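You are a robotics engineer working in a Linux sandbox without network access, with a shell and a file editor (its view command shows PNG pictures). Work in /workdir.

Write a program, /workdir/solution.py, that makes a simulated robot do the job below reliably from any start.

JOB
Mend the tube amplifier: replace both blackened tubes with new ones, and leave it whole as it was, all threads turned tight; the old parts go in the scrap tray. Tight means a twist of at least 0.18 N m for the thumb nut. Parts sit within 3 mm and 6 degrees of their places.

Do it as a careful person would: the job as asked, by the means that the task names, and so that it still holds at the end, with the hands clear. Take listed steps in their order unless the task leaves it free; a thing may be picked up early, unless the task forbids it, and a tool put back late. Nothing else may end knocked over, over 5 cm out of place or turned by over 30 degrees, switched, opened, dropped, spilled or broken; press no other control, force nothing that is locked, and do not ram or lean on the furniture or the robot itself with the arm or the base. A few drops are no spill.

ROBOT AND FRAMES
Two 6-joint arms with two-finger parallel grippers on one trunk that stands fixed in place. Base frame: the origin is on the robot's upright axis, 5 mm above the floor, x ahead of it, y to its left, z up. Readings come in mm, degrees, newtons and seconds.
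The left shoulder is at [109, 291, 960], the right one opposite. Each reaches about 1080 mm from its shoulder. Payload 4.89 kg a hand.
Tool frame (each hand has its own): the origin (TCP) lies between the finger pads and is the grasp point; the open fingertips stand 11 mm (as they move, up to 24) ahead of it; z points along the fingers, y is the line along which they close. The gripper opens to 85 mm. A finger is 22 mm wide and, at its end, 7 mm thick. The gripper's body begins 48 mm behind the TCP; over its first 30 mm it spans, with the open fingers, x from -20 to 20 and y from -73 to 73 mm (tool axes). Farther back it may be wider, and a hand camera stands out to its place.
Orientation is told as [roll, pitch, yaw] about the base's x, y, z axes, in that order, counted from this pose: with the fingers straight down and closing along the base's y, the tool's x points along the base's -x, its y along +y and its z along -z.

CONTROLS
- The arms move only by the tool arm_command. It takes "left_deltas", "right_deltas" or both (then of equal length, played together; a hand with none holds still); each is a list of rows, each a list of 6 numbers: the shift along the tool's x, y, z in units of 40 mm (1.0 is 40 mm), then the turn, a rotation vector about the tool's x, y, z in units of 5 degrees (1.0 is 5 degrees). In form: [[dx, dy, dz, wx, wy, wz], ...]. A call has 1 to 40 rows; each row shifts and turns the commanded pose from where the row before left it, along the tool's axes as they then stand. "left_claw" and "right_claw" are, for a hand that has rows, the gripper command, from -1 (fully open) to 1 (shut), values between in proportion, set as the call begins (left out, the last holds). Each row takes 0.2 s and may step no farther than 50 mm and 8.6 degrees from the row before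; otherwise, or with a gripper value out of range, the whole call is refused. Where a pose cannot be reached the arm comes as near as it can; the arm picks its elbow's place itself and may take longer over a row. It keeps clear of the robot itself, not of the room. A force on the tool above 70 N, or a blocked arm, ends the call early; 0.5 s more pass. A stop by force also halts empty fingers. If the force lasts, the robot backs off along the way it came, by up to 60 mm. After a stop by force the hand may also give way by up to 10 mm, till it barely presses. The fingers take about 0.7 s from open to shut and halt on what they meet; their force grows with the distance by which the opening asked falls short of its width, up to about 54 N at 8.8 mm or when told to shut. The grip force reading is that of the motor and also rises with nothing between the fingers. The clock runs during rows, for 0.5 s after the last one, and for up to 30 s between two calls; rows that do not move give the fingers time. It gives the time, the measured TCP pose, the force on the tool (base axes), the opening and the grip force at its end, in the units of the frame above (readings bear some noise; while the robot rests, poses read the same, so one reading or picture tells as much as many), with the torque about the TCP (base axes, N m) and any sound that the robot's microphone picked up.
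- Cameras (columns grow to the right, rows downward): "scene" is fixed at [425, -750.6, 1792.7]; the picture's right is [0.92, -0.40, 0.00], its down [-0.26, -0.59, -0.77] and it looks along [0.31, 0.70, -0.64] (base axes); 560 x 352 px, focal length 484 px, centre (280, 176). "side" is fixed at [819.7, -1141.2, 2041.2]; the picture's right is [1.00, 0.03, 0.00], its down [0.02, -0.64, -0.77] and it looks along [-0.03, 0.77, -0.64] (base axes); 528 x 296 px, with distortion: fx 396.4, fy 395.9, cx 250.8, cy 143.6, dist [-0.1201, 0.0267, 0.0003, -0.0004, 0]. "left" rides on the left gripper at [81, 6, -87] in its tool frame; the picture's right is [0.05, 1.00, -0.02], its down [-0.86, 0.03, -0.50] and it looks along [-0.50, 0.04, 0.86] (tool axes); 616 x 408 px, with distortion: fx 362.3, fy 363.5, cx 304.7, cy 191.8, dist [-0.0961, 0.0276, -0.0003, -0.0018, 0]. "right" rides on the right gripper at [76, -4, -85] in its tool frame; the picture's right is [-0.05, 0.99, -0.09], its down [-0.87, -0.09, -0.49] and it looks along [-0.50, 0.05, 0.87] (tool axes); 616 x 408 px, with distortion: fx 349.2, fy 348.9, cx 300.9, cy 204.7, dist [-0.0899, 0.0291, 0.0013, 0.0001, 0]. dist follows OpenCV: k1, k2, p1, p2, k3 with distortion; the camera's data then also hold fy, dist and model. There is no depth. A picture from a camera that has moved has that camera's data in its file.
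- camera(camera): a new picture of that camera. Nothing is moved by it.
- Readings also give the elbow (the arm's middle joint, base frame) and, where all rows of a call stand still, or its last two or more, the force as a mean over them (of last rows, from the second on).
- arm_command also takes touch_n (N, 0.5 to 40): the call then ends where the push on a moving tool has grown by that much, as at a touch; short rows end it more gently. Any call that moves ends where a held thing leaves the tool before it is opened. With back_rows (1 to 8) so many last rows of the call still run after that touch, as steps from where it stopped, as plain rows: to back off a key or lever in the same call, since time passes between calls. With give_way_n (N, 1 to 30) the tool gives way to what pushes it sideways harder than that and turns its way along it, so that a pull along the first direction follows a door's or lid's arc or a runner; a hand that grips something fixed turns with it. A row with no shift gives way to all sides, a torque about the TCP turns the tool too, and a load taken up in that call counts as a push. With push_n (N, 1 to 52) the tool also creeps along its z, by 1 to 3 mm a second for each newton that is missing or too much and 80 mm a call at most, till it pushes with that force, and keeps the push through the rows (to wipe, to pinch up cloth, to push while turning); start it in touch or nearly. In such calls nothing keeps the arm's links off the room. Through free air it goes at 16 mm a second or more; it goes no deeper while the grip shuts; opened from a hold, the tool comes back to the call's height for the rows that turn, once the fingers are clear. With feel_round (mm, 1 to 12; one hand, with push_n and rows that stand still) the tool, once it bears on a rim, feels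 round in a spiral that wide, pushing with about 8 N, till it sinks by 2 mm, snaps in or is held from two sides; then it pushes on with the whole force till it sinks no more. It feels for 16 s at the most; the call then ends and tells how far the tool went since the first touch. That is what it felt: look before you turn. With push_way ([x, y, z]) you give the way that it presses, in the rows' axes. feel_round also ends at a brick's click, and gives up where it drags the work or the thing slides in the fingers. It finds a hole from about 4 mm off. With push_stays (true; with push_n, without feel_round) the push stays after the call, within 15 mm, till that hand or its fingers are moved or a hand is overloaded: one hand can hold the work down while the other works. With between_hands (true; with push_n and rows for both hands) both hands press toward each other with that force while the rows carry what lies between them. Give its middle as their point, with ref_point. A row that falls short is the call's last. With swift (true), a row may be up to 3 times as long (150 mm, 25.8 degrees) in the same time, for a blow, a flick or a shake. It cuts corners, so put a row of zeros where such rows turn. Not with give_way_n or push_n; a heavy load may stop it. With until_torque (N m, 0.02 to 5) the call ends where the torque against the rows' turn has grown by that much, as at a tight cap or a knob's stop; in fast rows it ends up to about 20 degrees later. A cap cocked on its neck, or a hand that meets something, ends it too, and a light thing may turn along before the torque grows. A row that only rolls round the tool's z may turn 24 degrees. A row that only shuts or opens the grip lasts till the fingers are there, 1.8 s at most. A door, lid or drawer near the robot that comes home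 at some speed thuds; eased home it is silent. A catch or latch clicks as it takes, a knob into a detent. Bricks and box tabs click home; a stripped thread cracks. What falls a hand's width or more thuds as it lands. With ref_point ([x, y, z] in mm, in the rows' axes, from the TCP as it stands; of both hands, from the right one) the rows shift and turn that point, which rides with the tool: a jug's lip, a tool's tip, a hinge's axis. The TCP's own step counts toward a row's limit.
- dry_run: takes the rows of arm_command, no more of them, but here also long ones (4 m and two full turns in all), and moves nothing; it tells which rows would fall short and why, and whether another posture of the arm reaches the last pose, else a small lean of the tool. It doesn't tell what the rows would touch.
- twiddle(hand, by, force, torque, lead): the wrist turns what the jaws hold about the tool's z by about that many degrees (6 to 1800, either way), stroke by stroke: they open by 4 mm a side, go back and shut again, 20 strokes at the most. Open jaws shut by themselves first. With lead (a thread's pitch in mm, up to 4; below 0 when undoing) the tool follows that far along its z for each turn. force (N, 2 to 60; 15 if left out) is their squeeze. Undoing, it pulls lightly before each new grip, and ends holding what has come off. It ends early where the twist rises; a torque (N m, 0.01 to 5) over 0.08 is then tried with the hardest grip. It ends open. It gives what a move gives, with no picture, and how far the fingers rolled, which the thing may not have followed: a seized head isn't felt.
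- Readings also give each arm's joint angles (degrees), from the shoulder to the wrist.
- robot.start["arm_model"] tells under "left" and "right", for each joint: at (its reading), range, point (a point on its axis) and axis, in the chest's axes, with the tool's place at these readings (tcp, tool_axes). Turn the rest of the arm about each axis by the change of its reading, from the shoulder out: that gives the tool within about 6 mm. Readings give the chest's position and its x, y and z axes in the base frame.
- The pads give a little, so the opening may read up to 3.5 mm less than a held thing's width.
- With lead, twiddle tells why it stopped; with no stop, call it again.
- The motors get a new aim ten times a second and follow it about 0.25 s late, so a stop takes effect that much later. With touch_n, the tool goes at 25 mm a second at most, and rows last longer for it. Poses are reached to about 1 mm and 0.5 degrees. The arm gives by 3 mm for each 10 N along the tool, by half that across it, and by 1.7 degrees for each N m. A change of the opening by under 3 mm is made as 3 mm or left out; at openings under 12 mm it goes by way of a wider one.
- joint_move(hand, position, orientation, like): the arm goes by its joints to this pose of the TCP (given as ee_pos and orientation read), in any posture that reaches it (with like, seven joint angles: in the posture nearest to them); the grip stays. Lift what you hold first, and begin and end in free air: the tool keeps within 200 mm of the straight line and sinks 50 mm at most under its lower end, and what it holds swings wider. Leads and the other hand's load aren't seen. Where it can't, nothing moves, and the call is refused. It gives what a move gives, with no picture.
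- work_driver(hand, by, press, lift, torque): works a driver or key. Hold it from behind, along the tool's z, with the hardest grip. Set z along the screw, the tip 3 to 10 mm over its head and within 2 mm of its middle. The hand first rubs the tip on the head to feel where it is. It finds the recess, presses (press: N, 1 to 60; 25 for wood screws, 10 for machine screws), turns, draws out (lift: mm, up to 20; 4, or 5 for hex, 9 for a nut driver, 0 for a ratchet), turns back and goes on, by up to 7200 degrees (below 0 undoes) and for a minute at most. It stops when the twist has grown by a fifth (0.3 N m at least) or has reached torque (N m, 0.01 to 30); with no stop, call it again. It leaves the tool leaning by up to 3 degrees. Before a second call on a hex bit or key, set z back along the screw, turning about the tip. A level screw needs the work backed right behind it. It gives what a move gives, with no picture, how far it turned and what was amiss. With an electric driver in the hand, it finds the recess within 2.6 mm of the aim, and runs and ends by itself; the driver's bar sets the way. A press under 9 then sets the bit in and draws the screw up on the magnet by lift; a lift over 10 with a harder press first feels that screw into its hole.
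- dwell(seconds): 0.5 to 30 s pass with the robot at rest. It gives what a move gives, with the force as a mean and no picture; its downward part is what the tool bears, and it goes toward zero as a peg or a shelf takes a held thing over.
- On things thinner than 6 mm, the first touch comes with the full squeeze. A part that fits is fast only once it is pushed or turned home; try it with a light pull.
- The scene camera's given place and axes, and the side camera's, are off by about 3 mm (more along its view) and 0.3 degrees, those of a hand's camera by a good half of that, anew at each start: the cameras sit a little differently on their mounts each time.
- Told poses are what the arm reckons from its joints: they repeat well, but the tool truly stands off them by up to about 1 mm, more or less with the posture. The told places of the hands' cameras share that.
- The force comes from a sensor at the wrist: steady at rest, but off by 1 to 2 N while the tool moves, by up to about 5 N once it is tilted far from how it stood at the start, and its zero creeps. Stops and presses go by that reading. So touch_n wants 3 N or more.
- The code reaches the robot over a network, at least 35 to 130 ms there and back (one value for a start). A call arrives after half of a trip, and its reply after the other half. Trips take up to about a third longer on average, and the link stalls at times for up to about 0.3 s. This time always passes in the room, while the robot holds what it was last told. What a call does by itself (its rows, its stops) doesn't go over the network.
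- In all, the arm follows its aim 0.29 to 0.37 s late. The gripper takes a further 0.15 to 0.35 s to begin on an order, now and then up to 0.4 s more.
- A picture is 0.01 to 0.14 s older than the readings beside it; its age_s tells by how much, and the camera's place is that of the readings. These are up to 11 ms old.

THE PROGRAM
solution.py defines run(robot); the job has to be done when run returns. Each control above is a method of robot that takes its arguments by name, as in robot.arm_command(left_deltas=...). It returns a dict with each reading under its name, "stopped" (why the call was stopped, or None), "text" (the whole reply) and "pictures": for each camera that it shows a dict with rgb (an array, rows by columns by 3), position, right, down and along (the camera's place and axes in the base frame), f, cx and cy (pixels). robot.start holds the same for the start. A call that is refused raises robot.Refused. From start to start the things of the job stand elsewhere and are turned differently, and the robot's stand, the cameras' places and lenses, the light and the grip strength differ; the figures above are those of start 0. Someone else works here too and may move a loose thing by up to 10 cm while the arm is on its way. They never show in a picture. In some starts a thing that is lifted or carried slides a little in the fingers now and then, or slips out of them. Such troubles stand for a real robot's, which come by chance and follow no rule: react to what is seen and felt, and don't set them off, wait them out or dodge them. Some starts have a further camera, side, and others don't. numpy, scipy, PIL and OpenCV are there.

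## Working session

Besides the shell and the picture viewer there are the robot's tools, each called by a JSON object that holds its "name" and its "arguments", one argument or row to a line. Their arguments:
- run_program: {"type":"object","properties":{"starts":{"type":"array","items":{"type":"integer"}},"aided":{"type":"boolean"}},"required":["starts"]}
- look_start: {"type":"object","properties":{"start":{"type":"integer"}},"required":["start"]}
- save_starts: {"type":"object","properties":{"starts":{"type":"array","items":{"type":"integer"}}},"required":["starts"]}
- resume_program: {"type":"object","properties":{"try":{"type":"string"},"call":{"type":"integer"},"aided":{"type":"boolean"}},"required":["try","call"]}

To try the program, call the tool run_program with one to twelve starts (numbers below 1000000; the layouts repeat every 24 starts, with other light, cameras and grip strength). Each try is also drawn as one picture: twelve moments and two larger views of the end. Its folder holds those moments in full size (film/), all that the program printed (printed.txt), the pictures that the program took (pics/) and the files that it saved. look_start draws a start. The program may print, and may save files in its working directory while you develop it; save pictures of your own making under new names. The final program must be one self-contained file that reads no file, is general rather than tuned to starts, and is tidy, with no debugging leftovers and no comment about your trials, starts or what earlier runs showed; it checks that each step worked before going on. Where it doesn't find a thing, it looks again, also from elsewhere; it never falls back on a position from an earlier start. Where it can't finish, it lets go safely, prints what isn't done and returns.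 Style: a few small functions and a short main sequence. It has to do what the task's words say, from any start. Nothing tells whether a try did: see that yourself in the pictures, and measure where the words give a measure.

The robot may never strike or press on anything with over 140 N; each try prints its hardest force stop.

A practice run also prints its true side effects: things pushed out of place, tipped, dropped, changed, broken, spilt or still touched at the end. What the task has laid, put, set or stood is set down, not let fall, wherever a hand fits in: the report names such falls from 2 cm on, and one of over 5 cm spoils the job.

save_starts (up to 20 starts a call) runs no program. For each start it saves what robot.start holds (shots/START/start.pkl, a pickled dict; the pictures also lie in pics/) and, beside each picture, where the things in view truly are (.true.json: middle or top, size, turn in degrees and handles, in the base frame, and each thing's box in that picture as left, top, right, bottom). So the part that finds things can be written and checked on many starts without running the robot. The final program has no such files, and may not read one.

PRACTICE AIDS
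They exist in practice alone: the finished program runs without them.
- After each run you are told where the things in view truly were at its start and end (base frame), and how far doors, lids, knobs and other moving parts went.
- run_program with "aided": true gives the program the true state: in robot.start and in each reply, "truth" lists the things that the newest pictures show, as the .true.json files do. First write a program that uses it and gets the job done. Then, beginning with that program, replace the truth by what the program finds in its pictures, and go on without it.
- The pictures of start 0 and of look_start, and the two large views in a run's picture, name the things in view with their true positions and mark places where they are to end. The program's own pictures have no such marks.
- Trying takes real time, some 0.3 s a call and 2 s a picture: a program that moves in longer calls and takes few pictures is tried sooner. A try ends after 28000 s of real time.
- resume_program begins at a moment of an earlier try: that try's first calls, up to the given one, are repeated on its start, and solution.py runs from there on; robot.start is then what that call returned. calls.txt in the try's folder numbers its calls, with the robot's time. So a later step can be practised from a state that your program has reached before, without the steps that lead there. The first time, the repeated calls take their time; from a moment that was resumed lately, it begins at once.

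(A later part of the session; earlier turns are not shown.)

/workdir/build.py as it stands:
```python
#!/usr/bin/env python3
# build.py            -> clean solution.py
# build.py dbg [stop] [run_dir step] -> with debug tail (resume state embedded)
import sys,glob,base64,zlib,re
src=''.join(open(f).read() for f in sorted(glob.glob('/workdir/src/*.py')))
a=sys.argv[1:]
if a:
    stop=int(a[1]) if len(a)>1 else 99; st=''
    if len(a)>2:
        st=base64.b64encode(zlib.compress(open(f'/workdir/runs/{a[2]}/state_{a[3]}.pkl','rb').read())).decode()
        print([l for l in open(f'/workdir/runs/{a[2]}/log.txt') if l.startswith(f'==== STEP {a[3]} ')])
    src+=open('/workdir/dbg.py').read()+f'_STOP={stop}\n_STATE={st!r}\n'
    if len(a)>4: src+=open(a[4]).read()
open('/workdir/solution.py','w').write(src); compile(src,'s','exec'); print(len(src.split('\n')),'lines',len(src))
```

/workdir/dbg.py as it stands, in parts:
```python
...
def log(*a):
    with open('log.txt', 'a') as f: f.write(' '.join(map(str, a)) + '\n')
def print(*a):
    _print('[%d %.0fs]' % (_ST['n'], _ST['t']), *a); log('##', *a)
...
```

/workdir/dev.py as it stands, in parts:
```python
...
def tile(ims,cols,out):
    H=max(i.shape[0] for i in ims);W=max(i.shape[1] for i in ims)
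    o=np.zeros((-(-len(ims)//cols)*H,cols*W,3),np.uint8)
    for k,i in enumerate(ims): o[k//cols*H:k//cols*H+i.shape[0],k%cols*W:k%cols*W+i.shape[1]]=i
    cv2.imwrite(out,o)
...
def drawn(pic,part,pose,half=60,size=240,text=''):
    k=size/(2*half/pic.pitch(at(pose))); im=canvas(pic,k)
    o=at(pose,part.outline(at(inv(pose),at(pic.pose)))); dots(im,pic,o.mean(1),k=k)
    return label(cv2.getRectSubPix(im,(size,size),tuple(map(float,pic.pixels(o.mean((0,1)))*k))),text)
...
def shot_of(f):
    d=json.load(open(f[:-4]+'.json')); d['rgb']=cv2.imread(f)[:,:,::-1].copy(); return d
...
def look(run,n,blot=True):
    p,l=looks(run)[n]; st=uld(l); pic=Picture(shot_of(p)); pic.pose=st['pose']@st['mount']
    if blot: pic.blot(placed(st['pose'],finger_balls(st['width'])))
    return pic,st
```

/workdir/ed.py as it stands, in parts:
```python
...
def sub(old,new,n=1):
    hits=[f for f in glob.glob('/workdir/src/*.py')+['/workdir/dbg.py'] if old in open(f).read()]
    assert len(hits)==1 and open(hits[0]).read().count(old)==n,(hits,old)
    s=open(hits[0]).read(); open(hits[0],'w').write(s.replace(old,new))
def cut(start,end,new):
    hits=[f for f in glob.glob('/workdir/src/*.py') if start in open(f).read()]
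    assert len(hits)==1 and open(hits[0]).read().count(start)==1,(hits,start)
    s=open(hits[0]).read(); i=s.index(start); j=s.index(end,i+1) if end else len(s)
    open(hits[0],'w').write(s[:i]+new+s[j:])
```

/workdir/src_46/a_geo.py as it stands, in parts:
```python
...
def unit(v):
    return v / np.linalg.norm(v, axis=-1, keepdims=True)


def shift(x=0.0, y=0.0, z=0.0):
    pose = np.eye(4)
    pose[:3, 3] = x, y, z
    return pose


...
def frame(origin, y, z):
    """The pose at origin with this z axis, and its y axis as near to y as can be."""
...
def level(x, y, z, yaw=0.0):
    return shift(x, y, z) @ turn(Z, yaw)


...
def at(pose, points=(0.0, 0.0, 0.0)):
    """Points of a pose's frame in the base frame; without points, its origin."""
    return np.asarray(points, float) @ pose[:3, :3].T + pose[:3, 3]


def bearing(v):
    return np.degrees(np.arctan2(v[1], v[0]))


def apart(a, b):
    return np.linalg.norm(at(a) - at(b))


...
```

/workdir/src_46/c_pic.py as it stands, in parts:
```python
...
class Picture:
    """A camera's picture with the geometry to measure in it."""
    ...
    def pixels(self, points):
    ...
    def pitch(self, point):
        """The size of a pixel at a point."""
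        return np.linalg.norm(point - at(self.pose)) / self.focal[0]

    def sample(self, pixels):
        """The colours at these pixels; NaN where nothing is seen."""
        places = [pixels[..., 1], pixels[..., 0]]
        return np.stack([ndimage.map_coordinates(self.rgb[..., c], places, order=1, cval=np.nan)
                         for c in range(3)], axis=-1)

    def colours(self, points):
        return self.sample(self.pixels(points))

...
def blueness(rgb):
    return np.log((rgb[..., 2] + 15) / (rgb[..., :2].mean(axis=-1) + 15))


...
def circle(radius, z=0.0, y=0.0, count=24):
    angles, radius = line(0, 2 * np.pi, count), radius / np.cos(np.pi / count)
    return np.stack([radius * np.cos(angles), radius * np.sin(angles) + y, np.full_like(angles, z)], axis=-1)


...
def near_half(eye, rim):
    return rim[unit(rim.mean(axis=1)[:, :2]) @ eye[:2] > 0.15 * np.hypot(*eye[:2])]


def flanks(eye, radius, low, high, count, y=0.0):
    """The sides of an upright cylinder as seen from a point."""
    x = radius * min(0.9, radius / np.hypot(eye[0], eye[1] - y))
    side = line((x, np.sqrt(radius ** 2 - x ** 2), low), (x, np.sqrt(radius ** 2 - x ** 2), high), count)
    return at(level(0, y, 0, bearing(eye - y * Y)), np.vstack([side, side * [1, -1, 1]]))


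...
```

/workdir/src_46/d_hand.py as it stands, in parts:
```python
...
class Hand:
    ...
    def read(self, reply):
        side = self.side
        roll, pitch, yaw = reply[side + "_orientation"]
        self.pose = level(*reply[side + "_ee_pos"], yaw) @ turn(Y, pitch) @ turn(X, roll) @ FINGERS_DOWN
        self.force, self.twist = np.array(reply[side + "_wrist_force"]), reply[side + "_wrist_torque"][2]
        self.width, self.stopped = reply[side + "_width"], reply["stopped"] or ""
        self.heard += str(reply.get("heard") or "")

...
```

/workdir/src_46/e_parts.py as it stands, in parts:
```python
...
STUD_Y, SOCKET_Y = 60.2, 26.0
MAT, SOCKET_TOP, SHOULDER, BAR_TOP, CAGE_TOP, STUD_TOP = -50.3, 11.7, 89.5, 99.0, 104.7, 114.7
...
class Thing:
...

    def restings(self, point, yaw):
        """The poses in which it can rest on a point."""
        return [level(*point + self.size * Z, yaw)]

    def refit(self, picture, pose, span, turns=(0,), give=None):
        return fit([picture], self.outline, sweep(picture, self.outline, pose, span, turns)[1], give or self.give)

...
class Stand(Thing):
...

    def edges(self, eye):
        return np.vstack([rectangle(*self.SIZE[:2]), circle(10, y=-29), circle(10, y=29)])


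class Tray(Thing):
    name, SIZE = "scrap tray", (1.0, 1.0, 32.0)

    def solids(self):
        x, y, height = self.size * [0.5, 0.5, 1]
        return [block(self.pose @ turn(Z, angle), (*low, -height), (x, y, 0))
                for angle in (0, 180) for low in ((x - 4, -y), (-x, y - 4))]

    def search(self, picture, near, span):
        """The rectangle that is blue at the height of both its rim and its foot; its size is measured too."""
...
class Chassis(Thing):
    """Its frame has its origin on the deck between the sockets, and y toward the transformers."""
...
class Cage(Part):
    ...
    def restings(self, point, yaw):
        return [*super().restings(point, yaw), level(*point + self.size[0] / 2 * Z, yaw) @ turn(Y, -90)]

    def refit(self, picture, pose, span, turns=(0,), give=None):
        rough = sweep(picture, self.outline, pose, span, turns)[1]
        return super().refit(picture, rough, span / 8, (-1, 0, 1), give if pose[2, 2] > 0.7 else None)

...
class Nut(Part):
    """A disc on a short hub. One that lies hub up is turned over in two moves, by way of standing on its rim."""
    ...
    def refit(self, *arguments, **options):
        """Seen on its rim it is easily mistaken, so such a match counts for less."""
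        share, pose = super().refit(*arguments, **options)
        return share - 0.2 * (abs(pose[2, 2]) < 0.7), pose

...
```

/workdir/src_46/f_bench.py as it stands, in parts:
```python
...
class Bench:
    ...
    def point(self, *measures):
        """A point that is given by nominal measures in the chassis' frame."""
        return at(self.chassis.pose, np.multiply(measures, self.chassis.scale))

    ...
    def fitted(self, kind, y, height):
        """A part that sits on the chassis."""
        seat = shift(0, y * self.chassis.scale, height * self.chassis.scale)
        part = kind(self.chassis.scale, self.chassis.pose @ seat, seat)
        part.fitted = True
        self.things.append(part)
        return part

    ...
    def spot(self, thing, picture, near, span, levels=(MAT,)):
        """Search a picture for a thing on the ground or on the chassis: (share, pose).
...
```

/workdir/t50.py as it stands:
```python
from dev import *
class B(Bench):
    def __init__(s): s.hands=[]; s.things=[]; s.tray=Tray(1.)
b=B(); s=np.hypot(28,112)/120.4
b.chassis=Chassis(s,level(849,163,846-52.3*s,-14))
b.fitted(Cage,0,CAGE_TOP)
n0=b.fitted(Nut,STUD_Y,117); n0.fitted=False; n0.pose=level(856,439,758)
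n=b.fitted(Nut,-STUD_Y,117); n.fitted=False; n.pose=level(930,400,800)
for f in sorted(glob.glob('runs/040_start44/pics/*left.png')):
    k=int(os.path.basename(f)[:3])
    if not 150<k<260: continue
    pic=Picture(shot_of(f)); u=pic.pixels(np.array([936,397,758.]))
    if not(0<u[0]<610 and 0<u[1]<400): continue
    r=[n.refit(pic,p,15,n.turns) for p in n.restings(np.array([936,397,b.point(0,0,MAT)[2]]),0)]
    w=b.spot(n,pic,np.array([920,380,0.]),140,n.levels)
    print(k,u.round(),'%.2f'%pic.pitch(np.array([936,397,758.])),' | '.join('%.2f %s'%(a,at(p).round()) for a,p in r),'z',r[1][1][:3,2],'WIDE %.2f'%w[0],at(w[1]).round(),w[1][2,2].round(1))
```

```bash
cd /workdir && cat dev.py && ./build.py && time python3 t50.py
```

```text
import glob,pickle,json,os,sys
for f in sorted(glob.glob('/workdir/src/[a-y]_*.py')): exec(compile(open(f).read(),f,'exec'))
np.set_printoptions(precision=2,suppress=True,linewidth=170)
def ld(f): return pickle.load(open(f,'rb'))
def shots(): return sorted(map(int,os.listdir('/workdir/shots')))
def canvas(pic,k=2): return cv2.resize(np.clip(pic.rgb,0,255).astype(np.uint8)[:,:,::-1],None,fx=k,fy=k,interpolation=cv2.INTER_CUBIC)
def dots(im,pic,pts,col=(0,255,0),k=2,r=1):
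    for u in pic.pixels(np.reshape(pts,(-1,3))):
        if np.abs(u).max()<5000: cv2.circle(im,(int((u[0]+.5)*k*16-8),int((u[1]+.5)*k*16-8)),int(r*16),col,-1,cv2.LINE_AA,4)
def tile(ims,cols,out):
    H=max(i.shape[0] for i in ims);W=max(i.shape[1] for i in ims)
    o=np.zeros((-(-len(ims)//cols)*H,cols*W,3),np.uint8)
    for k,i in enumerate(ims): o[k//cols*H:k//cols*H+i.shape[0],k%cols*W:k%cols*W+i.shape[1]]=i
    cv2.imwrite(out,o)
def tri(obs):
    r=least_squares(lambda p:np.concatenate([pic.pixels(p)-u for pic,u in obs]),[850,250,830.]); return r.x,np.abs(r.fun).max()
def surveys(): return {int(f.split('start')[1].split('/')[0]):ld(f) for f in sorted(glob.glob('/workdir/runs/*/survey.pkl'),key=lambda f:int(f.split('start')[1].split('/')[0]))}
def label(im,t): cv2.putText(im,str(t),(3,16),0,0.55,(0,255,0),2); return im
class Fake:
    def __init__(s,start): s.start=start
    def camera(s,camera): return {'pictures':{camera:s.shot}}
def hands(s):
    r=Fake(ld(f'/workdir/shots/{s}/start.pkl')); return {k:Hand(r,k) for k in ('left','right')}
def seen(H,shot,width=85.3):
    h=H[shot.get('side','left')]; h.robot.shot=shot; h.width=shot.get('width',width); return h.look()
def canvas(pic,k=2): return cv2.resize(np.clip(np.nan_to_num(pic.rgb,nan=90),0,255).astype(np.uint8)[:,:,::-1],None,fx=k,fy=k,interpolation=cv2.INTER_CUBIC if k>1 else cv2.INTER_AREA)
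def drawn(pic,part,pose,half=60,size=240,text=''):
    k=size/(2*half/pic.pitch(at(pose))); im=canvas(pic,k)
    o=at(pose,part.outline(at(inv(pose),at(pic.pose)))); dots(im,pic,o.mean(1),k=k)
    return label(cv2.getRectSubPix(im,(size,size),tuple(map(float,pic.pixels(o.mean((0,1)))*k))),text)
class _U(pickle.Unpickler):
    def persistent_load(s,i): return None if i=='@robot' else globals().get(i)
def uld(f): return _U(open(f,'rb')).load()
def shot_of(f):
    d=json.load(open(f[:-4]+'.json')); d['rgb']=cv2.imread(f)[:,:,::-1].copy(); return d
def looks(run):
    """call number -> (file of picture, file of state)"""
    r=glob.glob(f'/workdir/runs/{run}')[0]; L=sorted(glob.glob(r+'/look_*.pkl'),key=lambda f:int(f.split('_')[-1][:-4]))
    P=sorted([f for f in glob.glob(r+'/pics/*.png') if f.endswith(('left.png','right.png'))],key=lambda f:int(os.path.basename(f).split('_')[0]))
    return {int(l.split('_')[-1][:-4]):(p,l) for p,l in zip(P[::-1],L[::-1])}
def look(run,n,blot=True):
    p,l=looks(run)[n]; st=uld(l); pic=Picture(shot_of(p)); pic.pose=st['pose']@st['mount']
    if blot: pic.blot(placed(st['pose'],finger_balls(st['width'])))
    return pic,st
1654 lines 79299
157 [314. 180.] 0.86 0.55 [937. 398. 759.] | 0.35 [937. 393. 759.] | 0.60 [941. 393. 747.] z [-0.25 -0.97  0.01] WIDE 0.55 [942. 397. 750.] 1.0
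159 [355. 189.] 0.87 0.67 [936. 397. 760.] | 0.63 [935. 399. 760.] | 0.55 [936. 392. 749.] z [-0.29  0.96  0.02] WIDE 0.74 [799. 256. 751.] 0.0
161 [318. 139.] 0.83 0.45 [938. 398. 760.] | 0.37 [936. 401. 759.] | 0.43 [939. 396. 747.] z [-0.47  0.88 -0.  ] WIDE 0.80 [847. 321. 760.] 0.0
165 [335. 203.] 0.44 0.28 [937. 391. 759.] | 0.28 [946. 403. 760.] | 0.38 [942. 393. 749.] z [-0.04  1.    0.01] WIDE 0.35 [940. 396. 750.] -1.0
167 [339. 192.] 0.71 0.44 [940. 393. 758.] | 0.11 [940. 404. 760.] | 0.47 [941. 393. 747.] z [0.28 0.96 0.01] WIDE 0.51 [940. 397. 751.] 1.0
169 [335. 190.] 0.70 0.51 [936. 397. 759.] | 0.62 [935. 399. 760.] | 0.56 [937. 392. 750.] z [-0.32  0.95  0.03] WIDE 0.66 [854. 240. 751.] -0.1
172 [337. 197.] 0.71 0.45 [937. 399. 760.] | 0.50 [936. 400. 760.] | 0.35 [937. 400. 749.] z [-0.45  0.89 -0.01] WIDE 0.39 [937. 399. 761.] 1.0
174 [212. 150.] 0.95 0.69 [938. 397. 761.] | 0.64 [938. 399. 760.] | 0.59 [940. 394. 748.] z [-0.28  0.96  0.02] WIDE 0.67 [938. 397. 762.] 1.0
176 [292. 266.] 1.05 0.52 [937. 397. 760.] | 0.63 [936. 399. 760.] | 0.51 [943. 392. 747.] z [-0.29  0.96  0.03] WIDE 0.60 [937. 397. 761.] 1.0
185 [321. 196.] 0.46 0.29 [936. 391. 760.] | 0.20 [939. 404. 760.] | 0.38 [942. 393. 748.] z [0.02 1.   0.02] WIDE 0.34 [941. 394. 750.] -1.0
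187 [335. 188.] 0.73 0.40 [940. 393. 759.] | 0.25 [941. 405. 760.] | 0.42 [942. 393. 747.] z [0.32 0.95 0.03] WIDE 0.45 [942. 393. 746.] -1.0
189 [334. 187.] 0.73 0.50 [936. 398. 760.] | 0.55 [935. 399. 760.] | 0.53 [936. 392. 749.] z [-0.3   0.95  0.03] WIDE 0.66 [871. 275. 799.] -0.1
192 [338. 188.] 0.73 0.41 [937. 399. 761.] | 0.47 [936. 399. 760.] | 0.35 [937. 401. 749.] z [-0.46  0.89 -0.01] WIDE 0.44 [940. 400. 750.] 1.0
197 [376. 324.] 0.86 0.43 [938. 400. 760.] | 0.60 [940. 390. 760.] | 0.42 [938. 403. 748.] z [ 0.47 -0.88  0.02] WIDE 0.47 [940. 404. 752.] 1.0
200 [504. 148.] 0.73 0.37 [941. 391. 760.] | 0.47 [939. 388. 759.] | 0.32 [941. 394. 747.] z [ 0.48 -0.88 -0.06] WIDE 0.47 [914. 249. 750.] 1.0
202 [283.  24.] 0.65 0.32 [938. 391. 758.] | 0.24 [935. 401. 760.] | 0.31 [937. 392. 747.] z [ 0.04  1.   -0.02] WIDE 0.62 [934. 278. 807.] -0.0Traceback (most recent call last):
  File "/workdir/t50.py", line 16, in <module>
    print(k,u.round(),'%.2f'%pic.pitch(np.array([936,397,758.])),' | '.join('%.2f %s'%(a,at(p).round()) for a,p in r),'z',r[1][1][:3,2],'WIDE %.2f'%w[0],at(w[1]).round(),w[1][2,2].round(1))
                                                                                                                                                         ~~^^^^^^
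  File "/workdir/src/a_geo.py", line 60, in at
    return np.asarray(points, float) @ pose[:3, :3].T + pose[:3, 3]
                                       ~~~~^^^^^^^^
TypeError: 'NoneType' object is not subscriptable

real	0m34.095s
user	0m33.324s
sys	0m0.721s
```

```bash
cd /workdir && cat dbg.py; cat build.py; cat ed.py; cat vl.py; cat vp.py
```

```text
# ================================================================ DEBUG TAIL
import pickle, io, sys, base64, zlib, traceback, time as _time
np.set_printoptions(precision=1, suppress=True, linewidth=200)
_G = globals(); _LOG = []; _print = print; _ST = {'n': 0, 't': 0.0}
def log(*a):
    with open('log.txt', 'a') as f: f.write(' '.join(map(str, a)) + '\n')
def print(*a):
    _print('[%d %.0fs]' % (_ST['n'], _ST['t']), *a); log('##', *a)
def _stack():
    f, o = sys._getframe(2), []
    while f and f.f_code.co_name != 'run':
        if f.f_code.co_name not in ('play', 'follow', 'w', '<listcomp>', '<genexpr>', '<lambda>', 'bring', 'call'): o.append(f.f_code.co_name)
        f = f.f_back
    return '/'.join(o[:4][::-1])
class Proxy:
    def __init__(s, r): s.r = r; s.start = r.start; s.Refused = r.Refused; s.truth = {}
    def __getattr__(s, name):
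        def call(**k):
            _ST['n'] += 1; n = _ST['n']; r = getattr(s.r, name)(**k); _ST['t'] = r.get('time_s', _ST['t'])
            if name == 'camera':
                log(n, _stack(), 'camera', k['camera']); s.truth[n] = r.get('truth'); pickle.dump(s.truth, open('truth.pkl', 'wb')); return r
            sides = [h for h in ('left', 'right') if h + '_deltas' in k or k.get('hand') == h]
            o = {a: (round(b, 2) if isinstance(b, float) else b) for a, b in k.items() if 'deltas' not in a and a not in ('push_way', 'hand') and 'claw' not in a}
            for h in sides:
                rows = np.array(k.get(h + '_deltas', [[0] * 6])); w = '' if h + '_claw' not in k else 'W%.1f' % ((1 - k[h + '_claw']) * 42.5)
                log(n, '%.1f' % _ST['t'], _stack(), h[0], len(rows), w, o or '', '->', np.array(r[h + '_ee_pos']), np.array(r[h + '_orientation']),
                    'F', np.array(r[h + '_wrist_force']), 'T', r[h + '_wrist_torque'], 'w', r[h + '_width'], 'g', r[h + '_grip_force'],
                    (r['stopped'] or '')[:200], r.get('heard') or '')
            if name != 'arm_command' or 'feel_round' in k: log('   TEXT', ' | '.join(l for l in r['text'].split('\n') if not l.startswith(('left_', 'right_', 'chest', 'time')))[:500])
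            return r
        return call
class _P(pickle.Pickler):
    def persistent_id(s, o):
        if isinstance(o, Proxy): return '@robot'
        if (isinstance(o, type) or callable(o)) and _G.get(getattr(o, '__name__', '')) is o and getattr(o, '__module__', '') == __name__: return o.__name__
def _save(name, o):
    with open(name, 'wb') as f: _P(f).dump(o)
def _wrap(owner, name, show):
    f = owner[name] if isinstance(owner, dict) else getattr(owner, name)
    def w(*a, **k):
        t = _time.process_time(); r = f(*a, **k)
        try: s = show(r, *a)
        except Exception as e: s = repr(e)
        if s is not None: log('   ', name, s, 'cpu%.1f' % (_time.process_time() - t))
        return r
    owner.__setitem__(name, w) if isinstance(owner, dict) else setattr(owner, name, w)
def _p(p): return None if p is None else '%s y%.1f z%s' % (at(p), bearing(p[:, 0]), np.array2string(p[:3, 2], precision=2))
_wrap(Thing, 'refit', lambda r, t, *a: '%s %.2f %s' % (t.name, r[0], _p(r[1])) if 'search' not in _stack() else None)
_wrap(Bench, 'spot', lambda r, b, t, *a: '%s %.2f %s' % (t.name, r[0], _p(r[1])) if r[0] > .3 else None)
_wrap(Bench, 'measure_chassis', lambda r, b, *a: _p(b.chassis.pose))
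_wrap(Bench, 'find_amplifier', lambda r, b, *a: '%.3f %s' % (b.chassis.scale, _p(b.chassis.pose)))
_wrap(Bench, 'plan', lambda r, b, t, *a: '%s %s' % (t.name, r[1:] and '%.1f %s slant %.0f take %s put %s at %s' % (r[0], r[1].side, np.degrees(np.arccos(min(1, -r[3][2, 2]))), posture_of(r[1].side, r[2] @ r[3])[3:], posture_of(r[1].side, r[4] @ r[3])[3:], _p(r[4]))))
_wrap(Bench, 'plan_pull', lambda r, b, t: '%.1f' % r[0])
_wrap(_G, 'check_hold', lambda r, h, *a: '%s %.2f part in tool %s' % (r, max(_ST['fits'][-6:]), _p(inv(h.hold))))
_ST['fits'] = []
_wrap(_G, 'fit', lambda r, *a: _ST['fits'].append(r[0]))
_wrap(_G, 'take', lambda r, b, h, *a: 'part in tool %s' % _p(inv(h.hold)))
def _looked(r, h, *a):
    _save('look_%03d.pkl' % _ST['n'], dict(side=h.side, pose=h.pose, mount=h.mount, width=h.width, hold=h.hold, part=h.part, chassis=_ST['bench'].chassis, things=_ST['bench'].things))
_wrap(Hand, 'look', _looked)
def run(robot):
    robot = Proxy(robot)
    try:
        if _STATE:
            class U(pickle.Unpickler):
                def persistent_load(s, i): return robot if i == '@robot' else _G[i]
            bench, steps, k0, _ST['n'] = U(io.BytesIO(zlib.decompress(base64.b64decode(_STATE)))).load(); _ST['bench'] = bench
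        else:
            bench = _ST['bench'] = Bench(robot); steps = survey(bench); k0 = 0
        k = k0 - 1
        for k, (action, part) in list(enumerate(steps))[k0:_STOP]:
            _save('state_%d.pkl' % k, (bench, steps, k, _ST['n']))
            log('==== STEP', k, action.__name__, part.name, 'call', _ST['n'], 't', _ST['t'])
            work(bench, action, part)
        _save('state_%d.pkl' % (k + 1), (bench, steps, k + 1, _ST['n']))
        print('done to step', k)
        for hand in bench.hands: bench.rest(hand)
    except Exception:
        print('FAILED', traceback.format_exc()[-700:])
#!/usr/bin/env python3
# build.py            -> clean solution.py
# build.py dbg [stop] [run_dir step] -> with debug tail (resume state embedded)
import sys,glob,base64,zlib,re
src=''.join(open(f).read() for f in sorted(glob.glob('/workdir/src/*.py')))
a=sys.argv[1:]
if a:
    stop=int(a[1]) if len(a)>1 else 99; st=''
    if len(a)>2:
        st=base64.b64encode(zlib.compress(open(f'/workdir/runs/{a[2]}/state_{a[3]}.pkl','rb').read())).decode()
        print([l for l in open(f'/workdir/runs/{a[2]}/log.txt') if l.startswith(f'==== STEP {a[3]} ')])
    src+=open('/workdir/dbg.py').read()+f'_STOP={stop}\n_STATE={st!r}\n'
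    if len(a)>4: src+=open(a[4]).read()
open('/workdir/solution.py','w').write(src); compile(src,'s','exec'); print(len(src.split('\n')),'lines',len(src))
import glob
def sub(old,new,n=1):
    hits=[f for f in glob.glob('/workdir/src/*.py')+['/workdir/dbg.py'] if old in open(f).read()]
    assert len(hits)==1 and open(hits[0]).read().count(old)==n,(hits,old)
    s=open(hits[0]).read(); open(hits[0],'w').write(s.replace(old,new))
def cut(start,end,new):
    hits=[f for f in glob.glob('/workdir/src/*.py') if start in open(f).read()]
    assert len(hits)==1 and open(hits[0]).read().count(start)==1,(hits,start)
    s=open(hits[0]).read(); i=s.index(start); j=s.index(end,i+1) if end else len(s)
    open(hits[0],'w').write(s[:i]+new+s[j:])
#!/usr/bin/env python3
# vl.py run scale cols call... : pictures with believed outlines
from dev import *
k=float(sys.argv[2]); ims=[]
for n in sys.argv[4:]:
    run=sys.argv[1]
    if ':' in n: run,n=n.split(':')
    p,st=look(run,int(n),False); im=canvas(p,k)
    for t in st['things']+[st['chassis']]:
        pose=st['pose']@inv(st['hold']) if t is st['part'] else t.pose
        e=rectangle(*t.size[:2]) if isinstance(t,Tray) else t.outline(at(inv(pose),at(p.pose)))
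        dots(im,p,at(pose,e.mean(1)),(0,255,0) if t is st['part'] else (255,0,255),k,.7)
    ims.append(label(im,f'{run[4:]} {n}'))
tile(ims,int(sys.argv[3]),'v/a.png')
import sys; from dev import *
run,k,cols=sys.argv[1],float(sys.argv[2]),int(sys.argv[3]); ims=[]
for n in sys.argv[4:]:
    f=glob.glob(f'runs/{run}/pics/{int(n):03d}_*.png')[0]
    ims.append(label(cv2.resize(cv2.imread(f),None,fx=k,fy=k,interpolation=cv2.INTER_AREA),n))
tile(ims,cols,'v/a.png')
```

```bash
cd /workdir && cat > t52.py <<'EOF'
from dev import *
class B(Bench):
    def __init__(s): s.hands=[]; s.things=[]; s.tray=Tray(1.)
b=B(); s=np.hypot(28,112)/120.4
b.chassis=Chassis(s,level(849,163,846-52.3*s,-14))
b.fitted(Cage,0,CAGE_TOP)
n0=b.fitted(Nut,STUD_Y,117); n0.fitted=False; n0.pose=level(856,439,758)
n=b.fitted(Nut,-STUD_Y,117); n.fitted=False; n.pose=level(930,400,800)
ims=[]
for f in sorted(glob.glob('runs/040_start44/pics/*left.png')):
    k=int(os.path.basename(f)[:3])
    if not 150<k<203: continue
    pic=Picture(shot_of(f)); u=pic.pixels(np.array([936,397,758.]))
    if not(0<u[0]<610 and 0<u[1]<400): continue
    r=[n.refit(pic,p,15,n.turns) for p in n.restings(np.array([936,397,b.point(0,0,MAT)[2]]),0)]
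    w=b.spot(n,pic,np.array([920,380,0.]),140,n.levels) if len(sys.argv)>1 else (0,None)
    print(k,u.round(),'%.2f'%pic.pitch(np.array([936,397,758.])),' | '.join('%.2f %s'%(a,at(p).round()) for a,p in r),'yaw %.0f'%bearing(r[1][1][:3,2]),'WIDE %.2f'%w[0],w[0] and (at(w[1]).round(),w[1][2,2].round(1),round(bearing(w[1][:3,2]))))
    ims.append(drawn(pic,n,r[1][1],28,300,'%d %.2f'%(k,r[1][0])))
tile(ims,4,'v/a.png')
EOF
python3 t52.py
```

```text
157 [314. 180.] 0.86 0.55 [937. 398. 759.] | 0.35 [937. 393. 759.] | 0.60 [941. 393. 747.] yaw -105 WIDE 0.00 0
159 [355. 189.] 0.87 0.67 [936. 397. 760.] | 0.63 [935. 399. 760.] | 0.55 [936. 392. 749.] yaw 107 WIDE 0.00 0
161 [318. 139.] 0.83 0.45 [938. 398. 760.] | 0.37 [936. 401. 759.] | 0.43 [939. 396. 747.] yaw 118 WIDE 0.00 0
165 [335. 203.] 0.44 0.28 [937. 391. 759.] | 0.28 [946. 403. 760.] | 0.38 [942. 393. 749.] yaw 92 WIDE 0.00 0
167 [339. 192.] 0.71 0.44 [940. 393. 758.] | 0.11 [940. 404. 760.] | 0.47 [941. 393. 747.] yaw 73 WIDE 0.00 0
169 [335. 190.] 0.70 0.51 [936. 397. 759.] | 0.62 [935. 399. 760.] | 0.56 [937. 392. 750.] yaw 109 WIDE 0.00 0
172 [337. 197.] 0.71 0.45 [937. 399. 760.] | 0.50 [936. 400. 760.] | 0.35 [937. 400. 749.] yaw 117 WIDE 0.00 0
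174 [212. 150.] 0.95 0.69 [938. 397. 761.] | 0.64 [938. 399. 760.] | 0.59 [940. 394. 748.] yaw 106 WIDE 0.00 0
176 [292. 266.] 1.05 0.52 [937. 397. 760.] | 0.63 [936. 399. 760.] | 0.51 [943. 392. 747.] yaw 107 WIDE 0.00 0
185 [321. 196.] 0.46 0.29 [936. 391. 760.] | 0.20 [939. 404. 760.] | 0.38 [942. 393. 748.] yaw 89 WIDE 0.00 0
187 [335. 188.] 0.73 0.40 [940. 393. 759.] | 0.25 [941. 405. 760.] | 0.42 [942. 393. 747.] yaw 72 WIDE 0.00 0
189 [334. 187.] 0.73 0.50 [936. 398. 760.] | 0.55 [935. 399. 760.] | 0.53 [936. 392. 749.] yaw 107 WIDE 0.00 0
192 [338. 188.] 0.73 0.41 [937. 399. 761.] | 0.47 [936. 399. 760.] | 0.35 [937. 401. 749.] yaw 117 WIDE 0.00 0
197 [376. 324.] 0.86 0.43 [938. 400. 760.] | 0.60 [940. 390. 760.] | 0.42 [938. 403. 748.] yaw -62 WIDE 0.00 0
200 [504. 148.] 0.73 0.37 [941. 391. 760.] | 0.47 [939. 388. 759.] | 0.32 [941. 394. 747.] yaw -62 WIDE 0.00 0
202 [283.  24.] 0.65 0.32 [938. 391. 758.] | 0.24 [935. 401. 760.] | 0.31 [937. 392. 747.] yaw 87 WIDE 0.00 0
```

View /workdir/v/a.png

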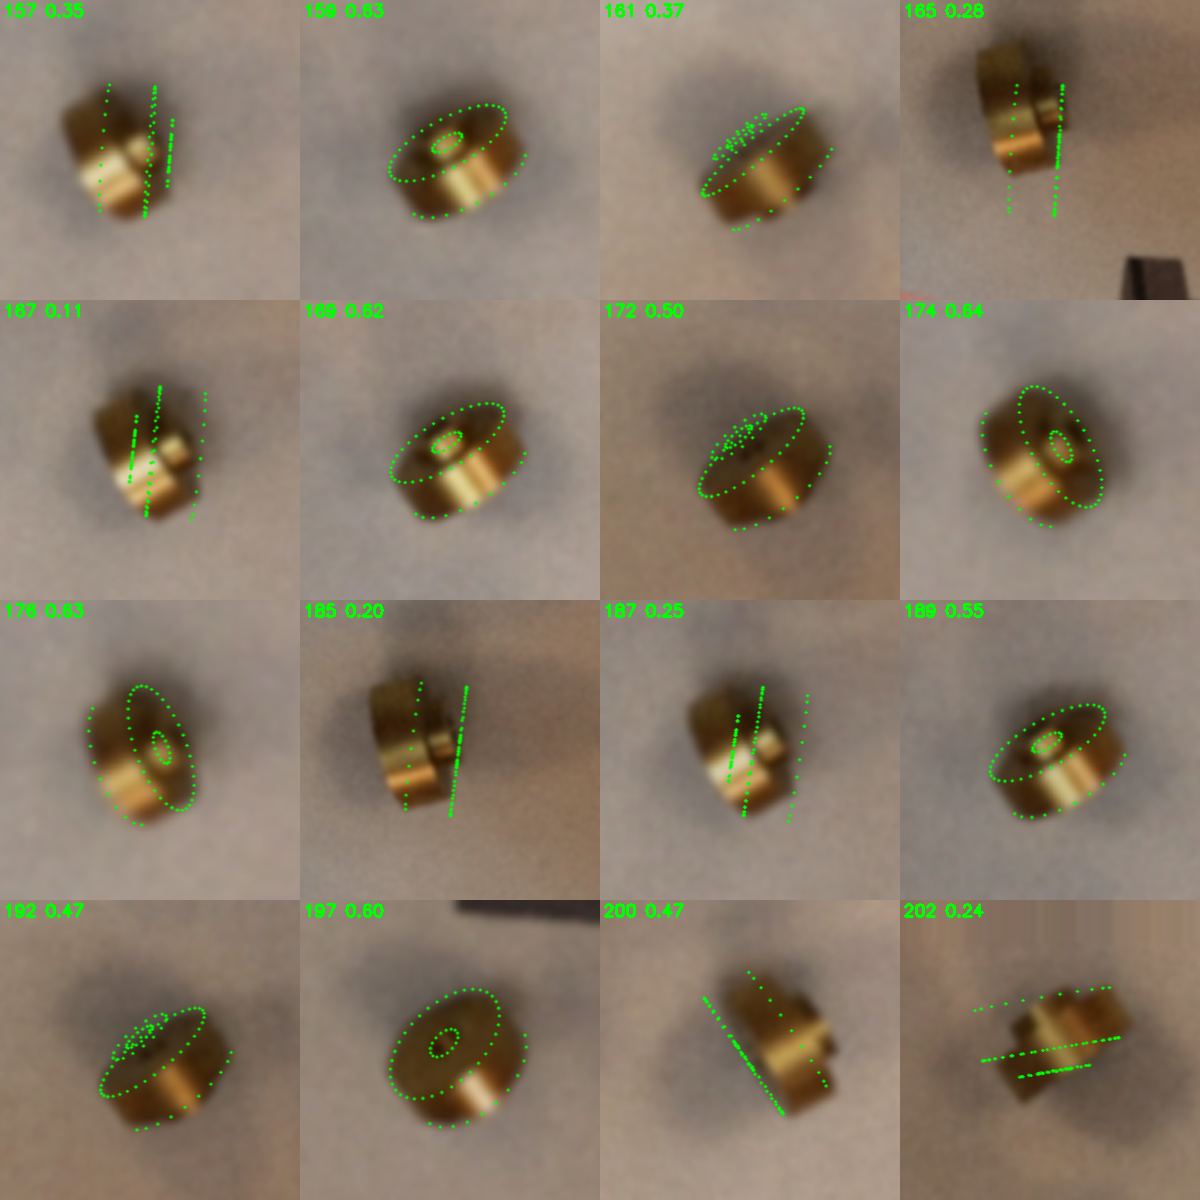

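```bash
cd /workdir && cat > /tmp/e.py <<'EOF'
import sys; sys.path.insert(0,'/workdir')
from ed import *
cut('''    def edges(self, eye):
        if eye[2] > -self.DISC / 2:''','''    def restings(self, point, yaw):
        return [level(*point + height * self.scale''','''    def edges(self, eye):
        """From the side only its silhouette is clear."""
        rise, hub = unit(eye + self.DISC / 2 * Z)[2], circle(6.5, -self.SIZE[2], count=16)
        face, back = (0, -self.DISC) if rise > 0 else (-self.DISC, 0)
        if abs(rise) < 0.6:
            edges = [near_half(-eye, circle(12.6, face)), flanks(eye, 12.9, 1 - self.DISC, -1, 5)]
            edges += [near_half(eye * rise, hub)] * int(rise < 0.3)
        else:
            edges = [circle(12.6, face, count=36), circle(3.2, -self.SIZE[2] * (rise < 0), count=16)]
            edges += [hub] * int(rise < 0)
        return np.vstack([*edges, near_half(eye, circle(12.6, back))])

''')
sub('return share - 0.2 * (abs(pose[2, 2]) < 0.7), pose','return share - 0.0 * (abs(pose[2, 2]) < 0.7), pose')
EOF
python3 /tmp/e.py && python3 t52.py
```

```text
157 [314. 180.] 0.86 0.55 [937. 398. 759.] | 0.79 [936. 399. 760.] | 0.60 [941. 393. 747.] yaw 119 WIDE 0.00 0
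159 [355. 189.] 0.87 0.67 [936. 397. 760.] | 0.85 [937. 391. 760.] | 0.55 [936. 392. 749.] yaw -74 WIDE 0.00 0
161 [318. 139.] 0.83 0.45 [938. 398. 760.] | 0.94 [939. 393. 760.] | 0.43 [939. 396. 747.] yaw -73 WIDE 0.00 0
165 [335. 203.] 0.44 0.28 [937. 391. 759.] | 0.80 [939. 391. 760.] | 0.38 [942. 393. 749.] yaw -68 WIDE 0.00 0
167 [339. 192.] 0.71 0.44 [940. 393. 758.] | 0.84 [940. 391. 759.] | 0.47 [941. 393. 747.] yaw -62 WIDE 0.00 0
169 [335. 190.] 0.70 0.51 [936. 397. 759.] | 0.75 [935. 399. 760.] | 0.56 [937. 392. 750.] yaw 106 WIDE 0.00 0
172 [337. 197.] 0.71 0.45 [937. 399. 760.] | 0.90 [940. 392. 760.] | 0.35 [937. 400. 749.] yaw -62 WIDE 0.00 0
174 [212. 150.] 0.95 0.69 [938. 397. 761.] | 0.95 [940. 392. 760.] | 0.59 [940. 394. 748.] yaw -74 WIDE 0.00 0
176 [292. 266.] 1.05 0.52 [937. 397. 760.] | 0.94 [935. 399. 760.] | 0.51 [943. 392. 747.] yaw 119 WIDE 0.00 0
185 [321. 196.] 0.46 0.29 [936. 391. 760.] | 0.78 [939. 391. 760.] | 0.38 [942. 393. 748.] yaw -69 WIDE 0.00 0
187 [335. 188.] 0.73 0.40 [940. 393. 759.] | 0.90 [940. 391. 759.] | 0.42 [942. 393. 747.] yaw -62 WIDE 0.00 0
189 [334. 187.] 0.73 0.50 [936. 398. 760.] | 0.91 [935. 399. 760.] | 0.53 [936. 392. 749.] yaw 106 WIDE 0.00 0
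192 [338. 188.] 0.73 0.41 [937. 399. 761.] | 0.80 [940. 392. 760.] | 0.35 [937. 401. 749.] yaw -62 WIDE 0.00 0
197 [376. 324.] 0.86 0.43 [938. 400. 760.] | 0.94 [936. 398. 760.] | 0.42 [938. 403. 748.] yaw 119 WIDE 0.00 0
200 [504. 148.] 0.73 0.37 [941. 391. 760.] | 0.90 [940. 389. 759.] | 0.32 [941. 394. 747.] yaw -70 WIDE 0.00 0
202 [283.  24.] 0.65 0.32 [938. 391. 758.] | 0.96 [938. 389. 759.] | 0.31 [937. 392. 747.] yaw -67 WIDE 0.00 0
```

View /workdir/v/a.png

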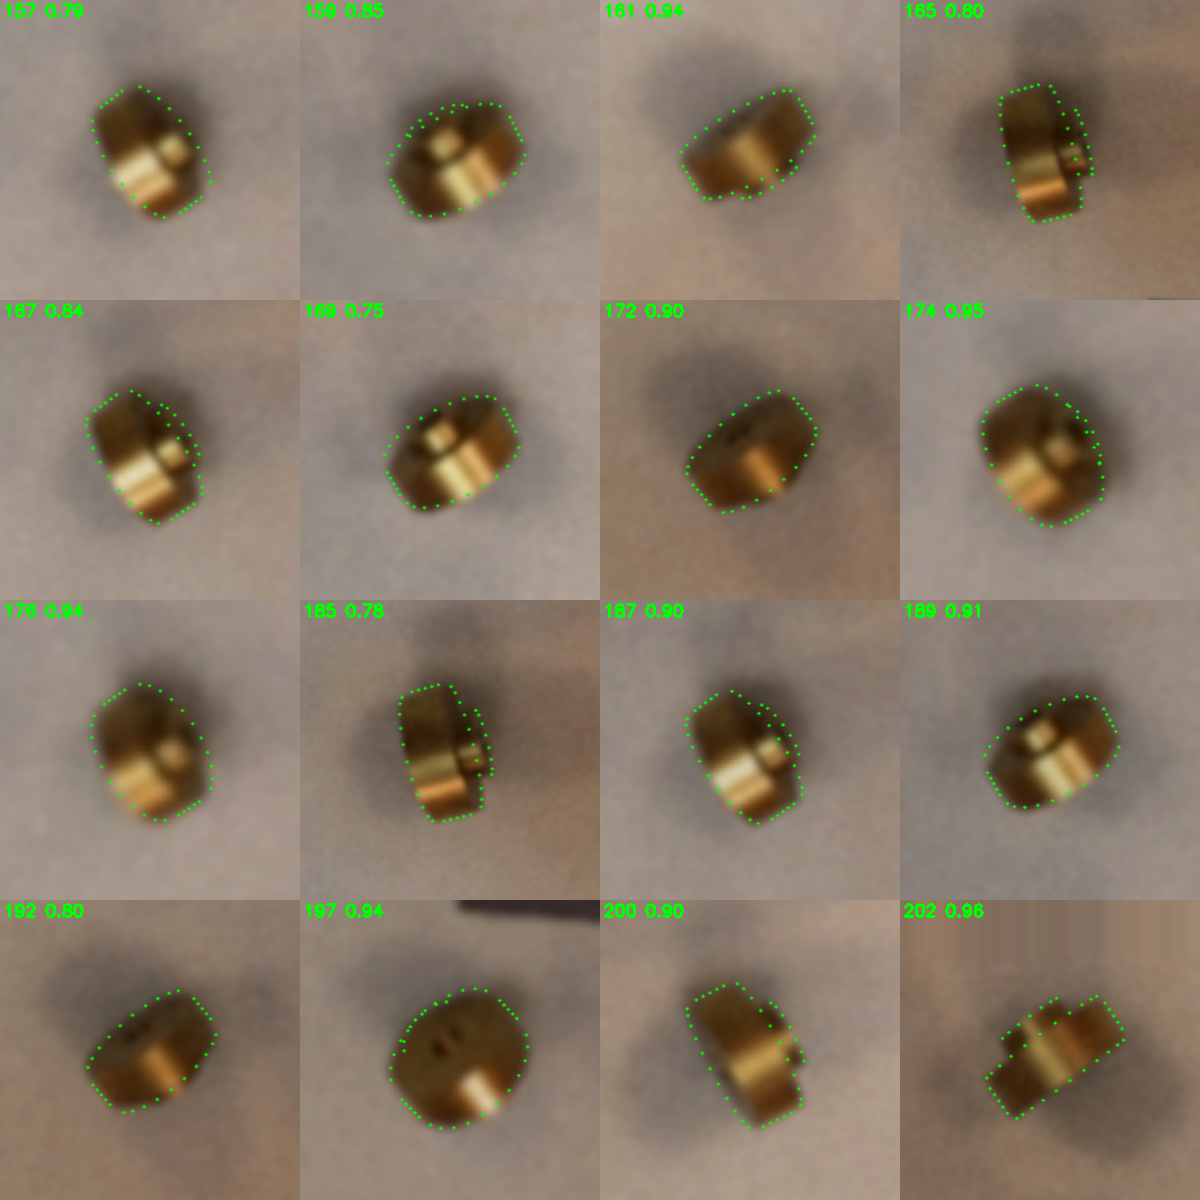

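```bash
cd /workdir && cat > t53.py <<'EOF'
from dev import *
import random,warnings; warnings.simplefilter('ignore')
class B(Bench):
    def __init__(s): s.hands=[]; s.things=[]; s.tray=Tray(1.)
def tint(pic,pose): return np.nanmedian(blueness(pic.colours(at(pose,circle(7,-4)[:,0]))))
random.seed(int(sys.argv[1])); out=[]
for r in sorted(glob.glob('runs/037_*')+glob.glob('runs/032_*')+glob.glob('runs/029_*'))[int(sys.argv[1])::2]:
    run=os.path.basename(r)
    if not os.path.exists(r+'/log.txt'): continue
    ns=[int(l.split()[0]) for l in open(r+'/log.txt') if ' camera ' in l and '/view/' in l]
    for k in random.sample(ns,5):
        pic,st=look(run,k); b=B(); b.chassis=st['chassis']; b.things=st['things']
        nuts=[t for t in b.things if isinstance(t,Nut)]
        if not nuts: continue
        n=Nut(b.chassis.scale); e,d=at(pic.pose),pic.pose[:3,2]; z=b.point(0,0,MAT)[2]; c=e+d*(z-e[2])/d[2]
        for i,p in enumerate(n.restings(c,0)[:2]):
            sh,pose=n.refit(pic,p,140,n.turns if i==1 else (0,))
            px=min(np.linalg.norm(pic.pixels(at(t.pose))-pic.pixels(at(pose))) for t in nuts)
            out.append((run,k,i,sh,tint(pic,pose),px))
pickle.dump(out,open(f'/tmp/t53_{sys.argv[1]}.pkl','wb'))
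EOF
(python3 t53.py 0 & python3 t53.py 1; wait); python3 - <<'EOF'
import pickle,numpy as np
o=pickle.load(open('/tmp/t53_0.pkl','rb'))+pickle.load(open('/tmp/t53_1.pkl','rb'))
for i in (0,1):
  for true in (True,False):
    a=np.array([(x[3],x[4]) for x in o if x[2]==i and (x[5]<25)==true])
    print('rim' if i else 'up','true' if true else 'false',len(a),'share',np.percentile(a[:,0],[0,10,50,90,100]).round(2),'tint',np.nanpercentile(a[:,1],[0,10,50,90,100]).round(2))
print([ (x[0],x[1],x[2],round(x[3],2),round(x[4],2)) for x in o if x[5]>=25 and x[3]>.6 and x[4]<-.2])
print([ (x[0],x[1],x[2],round(x[3],2),round(x[4],2)) for x in o if x[5]>=25 and x[3]>.55 and x[2]==0])
EOF
```

```text
up true 3 share [0.85 0.87 0.92 0.94 0.94] tint [-1.19 -1.11 -0.77 -0.68 -0.66]
up false 135 share [0.14 0.33 0.48 0.58 0.81] tint [-1.38 -0.95 -0.33 -0.08  0.6 ]
rim true 3 share [0.39 0.41 0.49 0.62 0.66] tint [-1.17 -1.09 -0.77 -0.66 -0.63]
rim false 135 share [0.25 0.37 0.54 0.69 0.81] tint [-1.68 -1.01 -0.37 -0.06  0.63]
[('029_start63', 19, 1, np.float64(0.69), np.float32(-1.05)), ('029_start72', 16, 1, np.float64(0.64), np.float32(-0.67)), ('032_start101', 16, 1, np.float64(0.67), np.float32(-0.77)), ('032_start106', 318, 0, np.float64(0.81), np.float32(-0.71)), ('032_start110', 13, 1, np.float64(0.74), np.float32(-1.04)), ('032_start112', 248, 1, np.float64(0.72), np.float32(-0.25)), ('037_start122', 22, 1, np.float64(0.64), np.float32(-0.67)), ('037_start125', 296, 1, np.float64(0.72), np.float32(-1.02)), ('037_start125', 16, 1, np.float64(0.71), np.float32(-0.84)), ('037_start125', 311, 1, np.float64(0.7), np.float32(-0.4)), ('037_start131', 14, 0, np.float64(0.6), np.float32(-0.35)), ('037_start131', 14, 1, np.float64(0.71), np.float32(-0.39)), ('037_start133', 169, 1, np.float64(0.8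), np.float32(-0.37)), ('029_start58', 19, 1, np.float64(0.71), np.float32(-1.34)), ('029_start60', 15, 1, np.float64(0.69), np.float32(-0.28)), ('029_start67', 219, 0, np.float64(0.68), np.float32(-0.94)), ('029_start67', 15, 0, np.float64(0.72), np.float32(-0.24)), ('029_start67', 15, 1, np.float64(0.69), np.float32(-1.25)), ('029_start67', 270, 0, np.float64(0.68), np.float32(-0.9)), ('032_start109', 216, 1, np.float64(0.72), np.float32(-0.8)), ('032_start111', 448, 0, np.float64(0.65), np.float32(-0.41)), ('032_start111', 448, 1, np.float64(0.68), np.float32(-0.47)), ('032_start111', 15, 1, np.float64(0.65), np.float32(-0.62)), ('032_start115', 17, 1, np.float64(0.61), np.float32(-0.47)), ('037_start124', 400, 1, np.float64(0.63), np.float32(-0.27)), ('037_start124', 322, 1, np.float64(0.64), np.float32(-0.39)), ('037_start126', 188, 1, np.float64(0.66), np.float32(-0.72)), ('037_start130', 410, 1, np.float64(0.7), np.float32(-0.2))]
[('029_start72', 16, 0, np.float64(0.57), np.float32(-0.33)), ('032_start101', 261, 0, np.float64(0.56), np.float32(-0.32)), ('032_start106', 318, 0, np.float64(0.81), np.float32(-0.71)), ('032_start106', 532, 0, np.float64(0.56), np.float32(-0.28)), ('032_start112', 248, 0, np.float64(0.56), np.float32(-0.2)), ('037_start120', 33, 0, np.float64(0.56), np.float32(-0.55)), ('037_start120', 413, 0, np.float64(0.56), np.float32(-0.53)), ('037_start122', 14, 0, np.float64(0.65), np.float32(0.01)), ('037_start122', 251, 0, np.float64(0.66), np.float32(-0.08)), ('037_start129', 380, 0, np.float64(0.75), np.float32(-0.09)), ('037_start131', 14, 0, np.float64(0.6), np.float32(-0.35)), ('037_start131', 320, 0, np.float64(0.59), np.float32(-0.4)), ('037_start131', 52, 0, np.float64(0.56), np.float32(-0.36)), ('029_start60', 340, 0, np.float64(0.6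), np.float32(-0.24)), ('029_start67', 219, 0, np.float64(0.68), np.float32(-0.94)), ('029_start67', 15, 0, np.float64(0.72), np.float32(-0.24)), ('029_start67', 270, 0, np.float64(0.68), np.float32(-0.9)), ('032_start109', 301, 0, np.float64(0.57), np.float32(-0.1)), ('032_start111', 448, 0, np.float64(0.65), np.float32(-0.41)), ('032_start111', 15, 0, np.float64(0.57), np.float32(-0.61)), ('032_start111', 160, 0, np.float64(0.58), np.float32(-0.43)), ('032_start115', 261, 0, np.float64(0.57), np.float32(-0.25)), ('032_start115', 383, 0, np.float64(0.55), np.float32(-0.75)), ('037_start121', 331, 0, np.float64(0.59), np.float32(-0.34)), ('037_start126', 342, 0, np.float64(0.59), np.float32(-0.01)), ('037_start132', 175, 0, np.float64(0.58), np.float32(-1.36)), ('037_start134', 246, 0, np.float64(0.57), np.float32(-0.64))]
```

```bash
cd /workdir && cat > t54.py <<'EOF'
from dev import *
import random,warnings; warnings.simplefilter('ignore')
class B(Bench):
    def __init__(s): s.hands=[]; s.things=[]; s.tray=Tray(1.)
def brass(pic,pose):
    c=at(pose,-4*Z); f=frame(c,Y,at(pic.pose)-c)
    a,b=(blueness(pic.colours(at(f,circle(r)[:,0]))) for r in (6,18))
    return np.nanpercentile(b,30)-np.nanmedian(a)
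o=pickle.load(open('/tmp/t53_0.pkl','rb'))+pickle.load(open('/tmp/t53_1.pkl','rb'))
ims=[]
for run,k,i,sh,ti,px in sorted(o,key=lambda x:-x[3])[:40]:
    pic,st=look(run,k); b=B(); b.chassis=st['chassis']; b.things=st['things']
    n=Nut(b.chassis.scale); e,d=at(pic.pose),pic.pose[:3,2]; z=b.point(0,0,MAT)[2]; c=e+d*(z-e[2])/d[2]
    sh,pose=n.refit(pic,n.restings(c,0)[i],140,n.turns if i==1 else (0,))
    ims.append(drawn(pic,n,pose,35,150,'%d %.2f %.2f'%(i,sh,brass(pic,pose))))
tile(ims,8,'v/a.png')
# true ones
vals=[]
for r in sorted(glob.glob('runs/037_*')+glob.glob('runs/032_*')+glob.glob('runs/029_*')+glob.glob('runs/028_*')):
    run=os.path.basename(r)
    if not os.path.exists(r+'/log.txt'): continue
    L=open(r+'/log.txt').read().split('\n')
    ns=[int(l.split()[0]) for l,m in zip(L,L[1:]) if ' camera ' in l and 'sight' in l and 'thumb' in m]
    v=[]
    for k in ns:
        pic,st=look(run,k); t=min([t for t in st['things'] if isinstance(t,Nut)],key=lambda t:apart(t.pose,st['pose']))
        if not t.fitted: v.append(brass(pic,t.pose))
    vals+=v; 
print(np.percentile(vals,[0,2,5,10,50,100]))
for k in (157,159,161,165,172,192,197,200,202):
    pic=Picture(shot_of(glob.glob(f'runs/040_start44/pics/{k}_*.png')[0])); print('%.2f'%brass(pic,shift(938,395,764)),end=' ')
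EOF
python3 t54.py
```

```text
[-0.02  0.3   0.46  0.5   0.66  1.05]
0.55 0.59 0.47 0.58 0.47 0.48 0.62 0.58 0.45 
```

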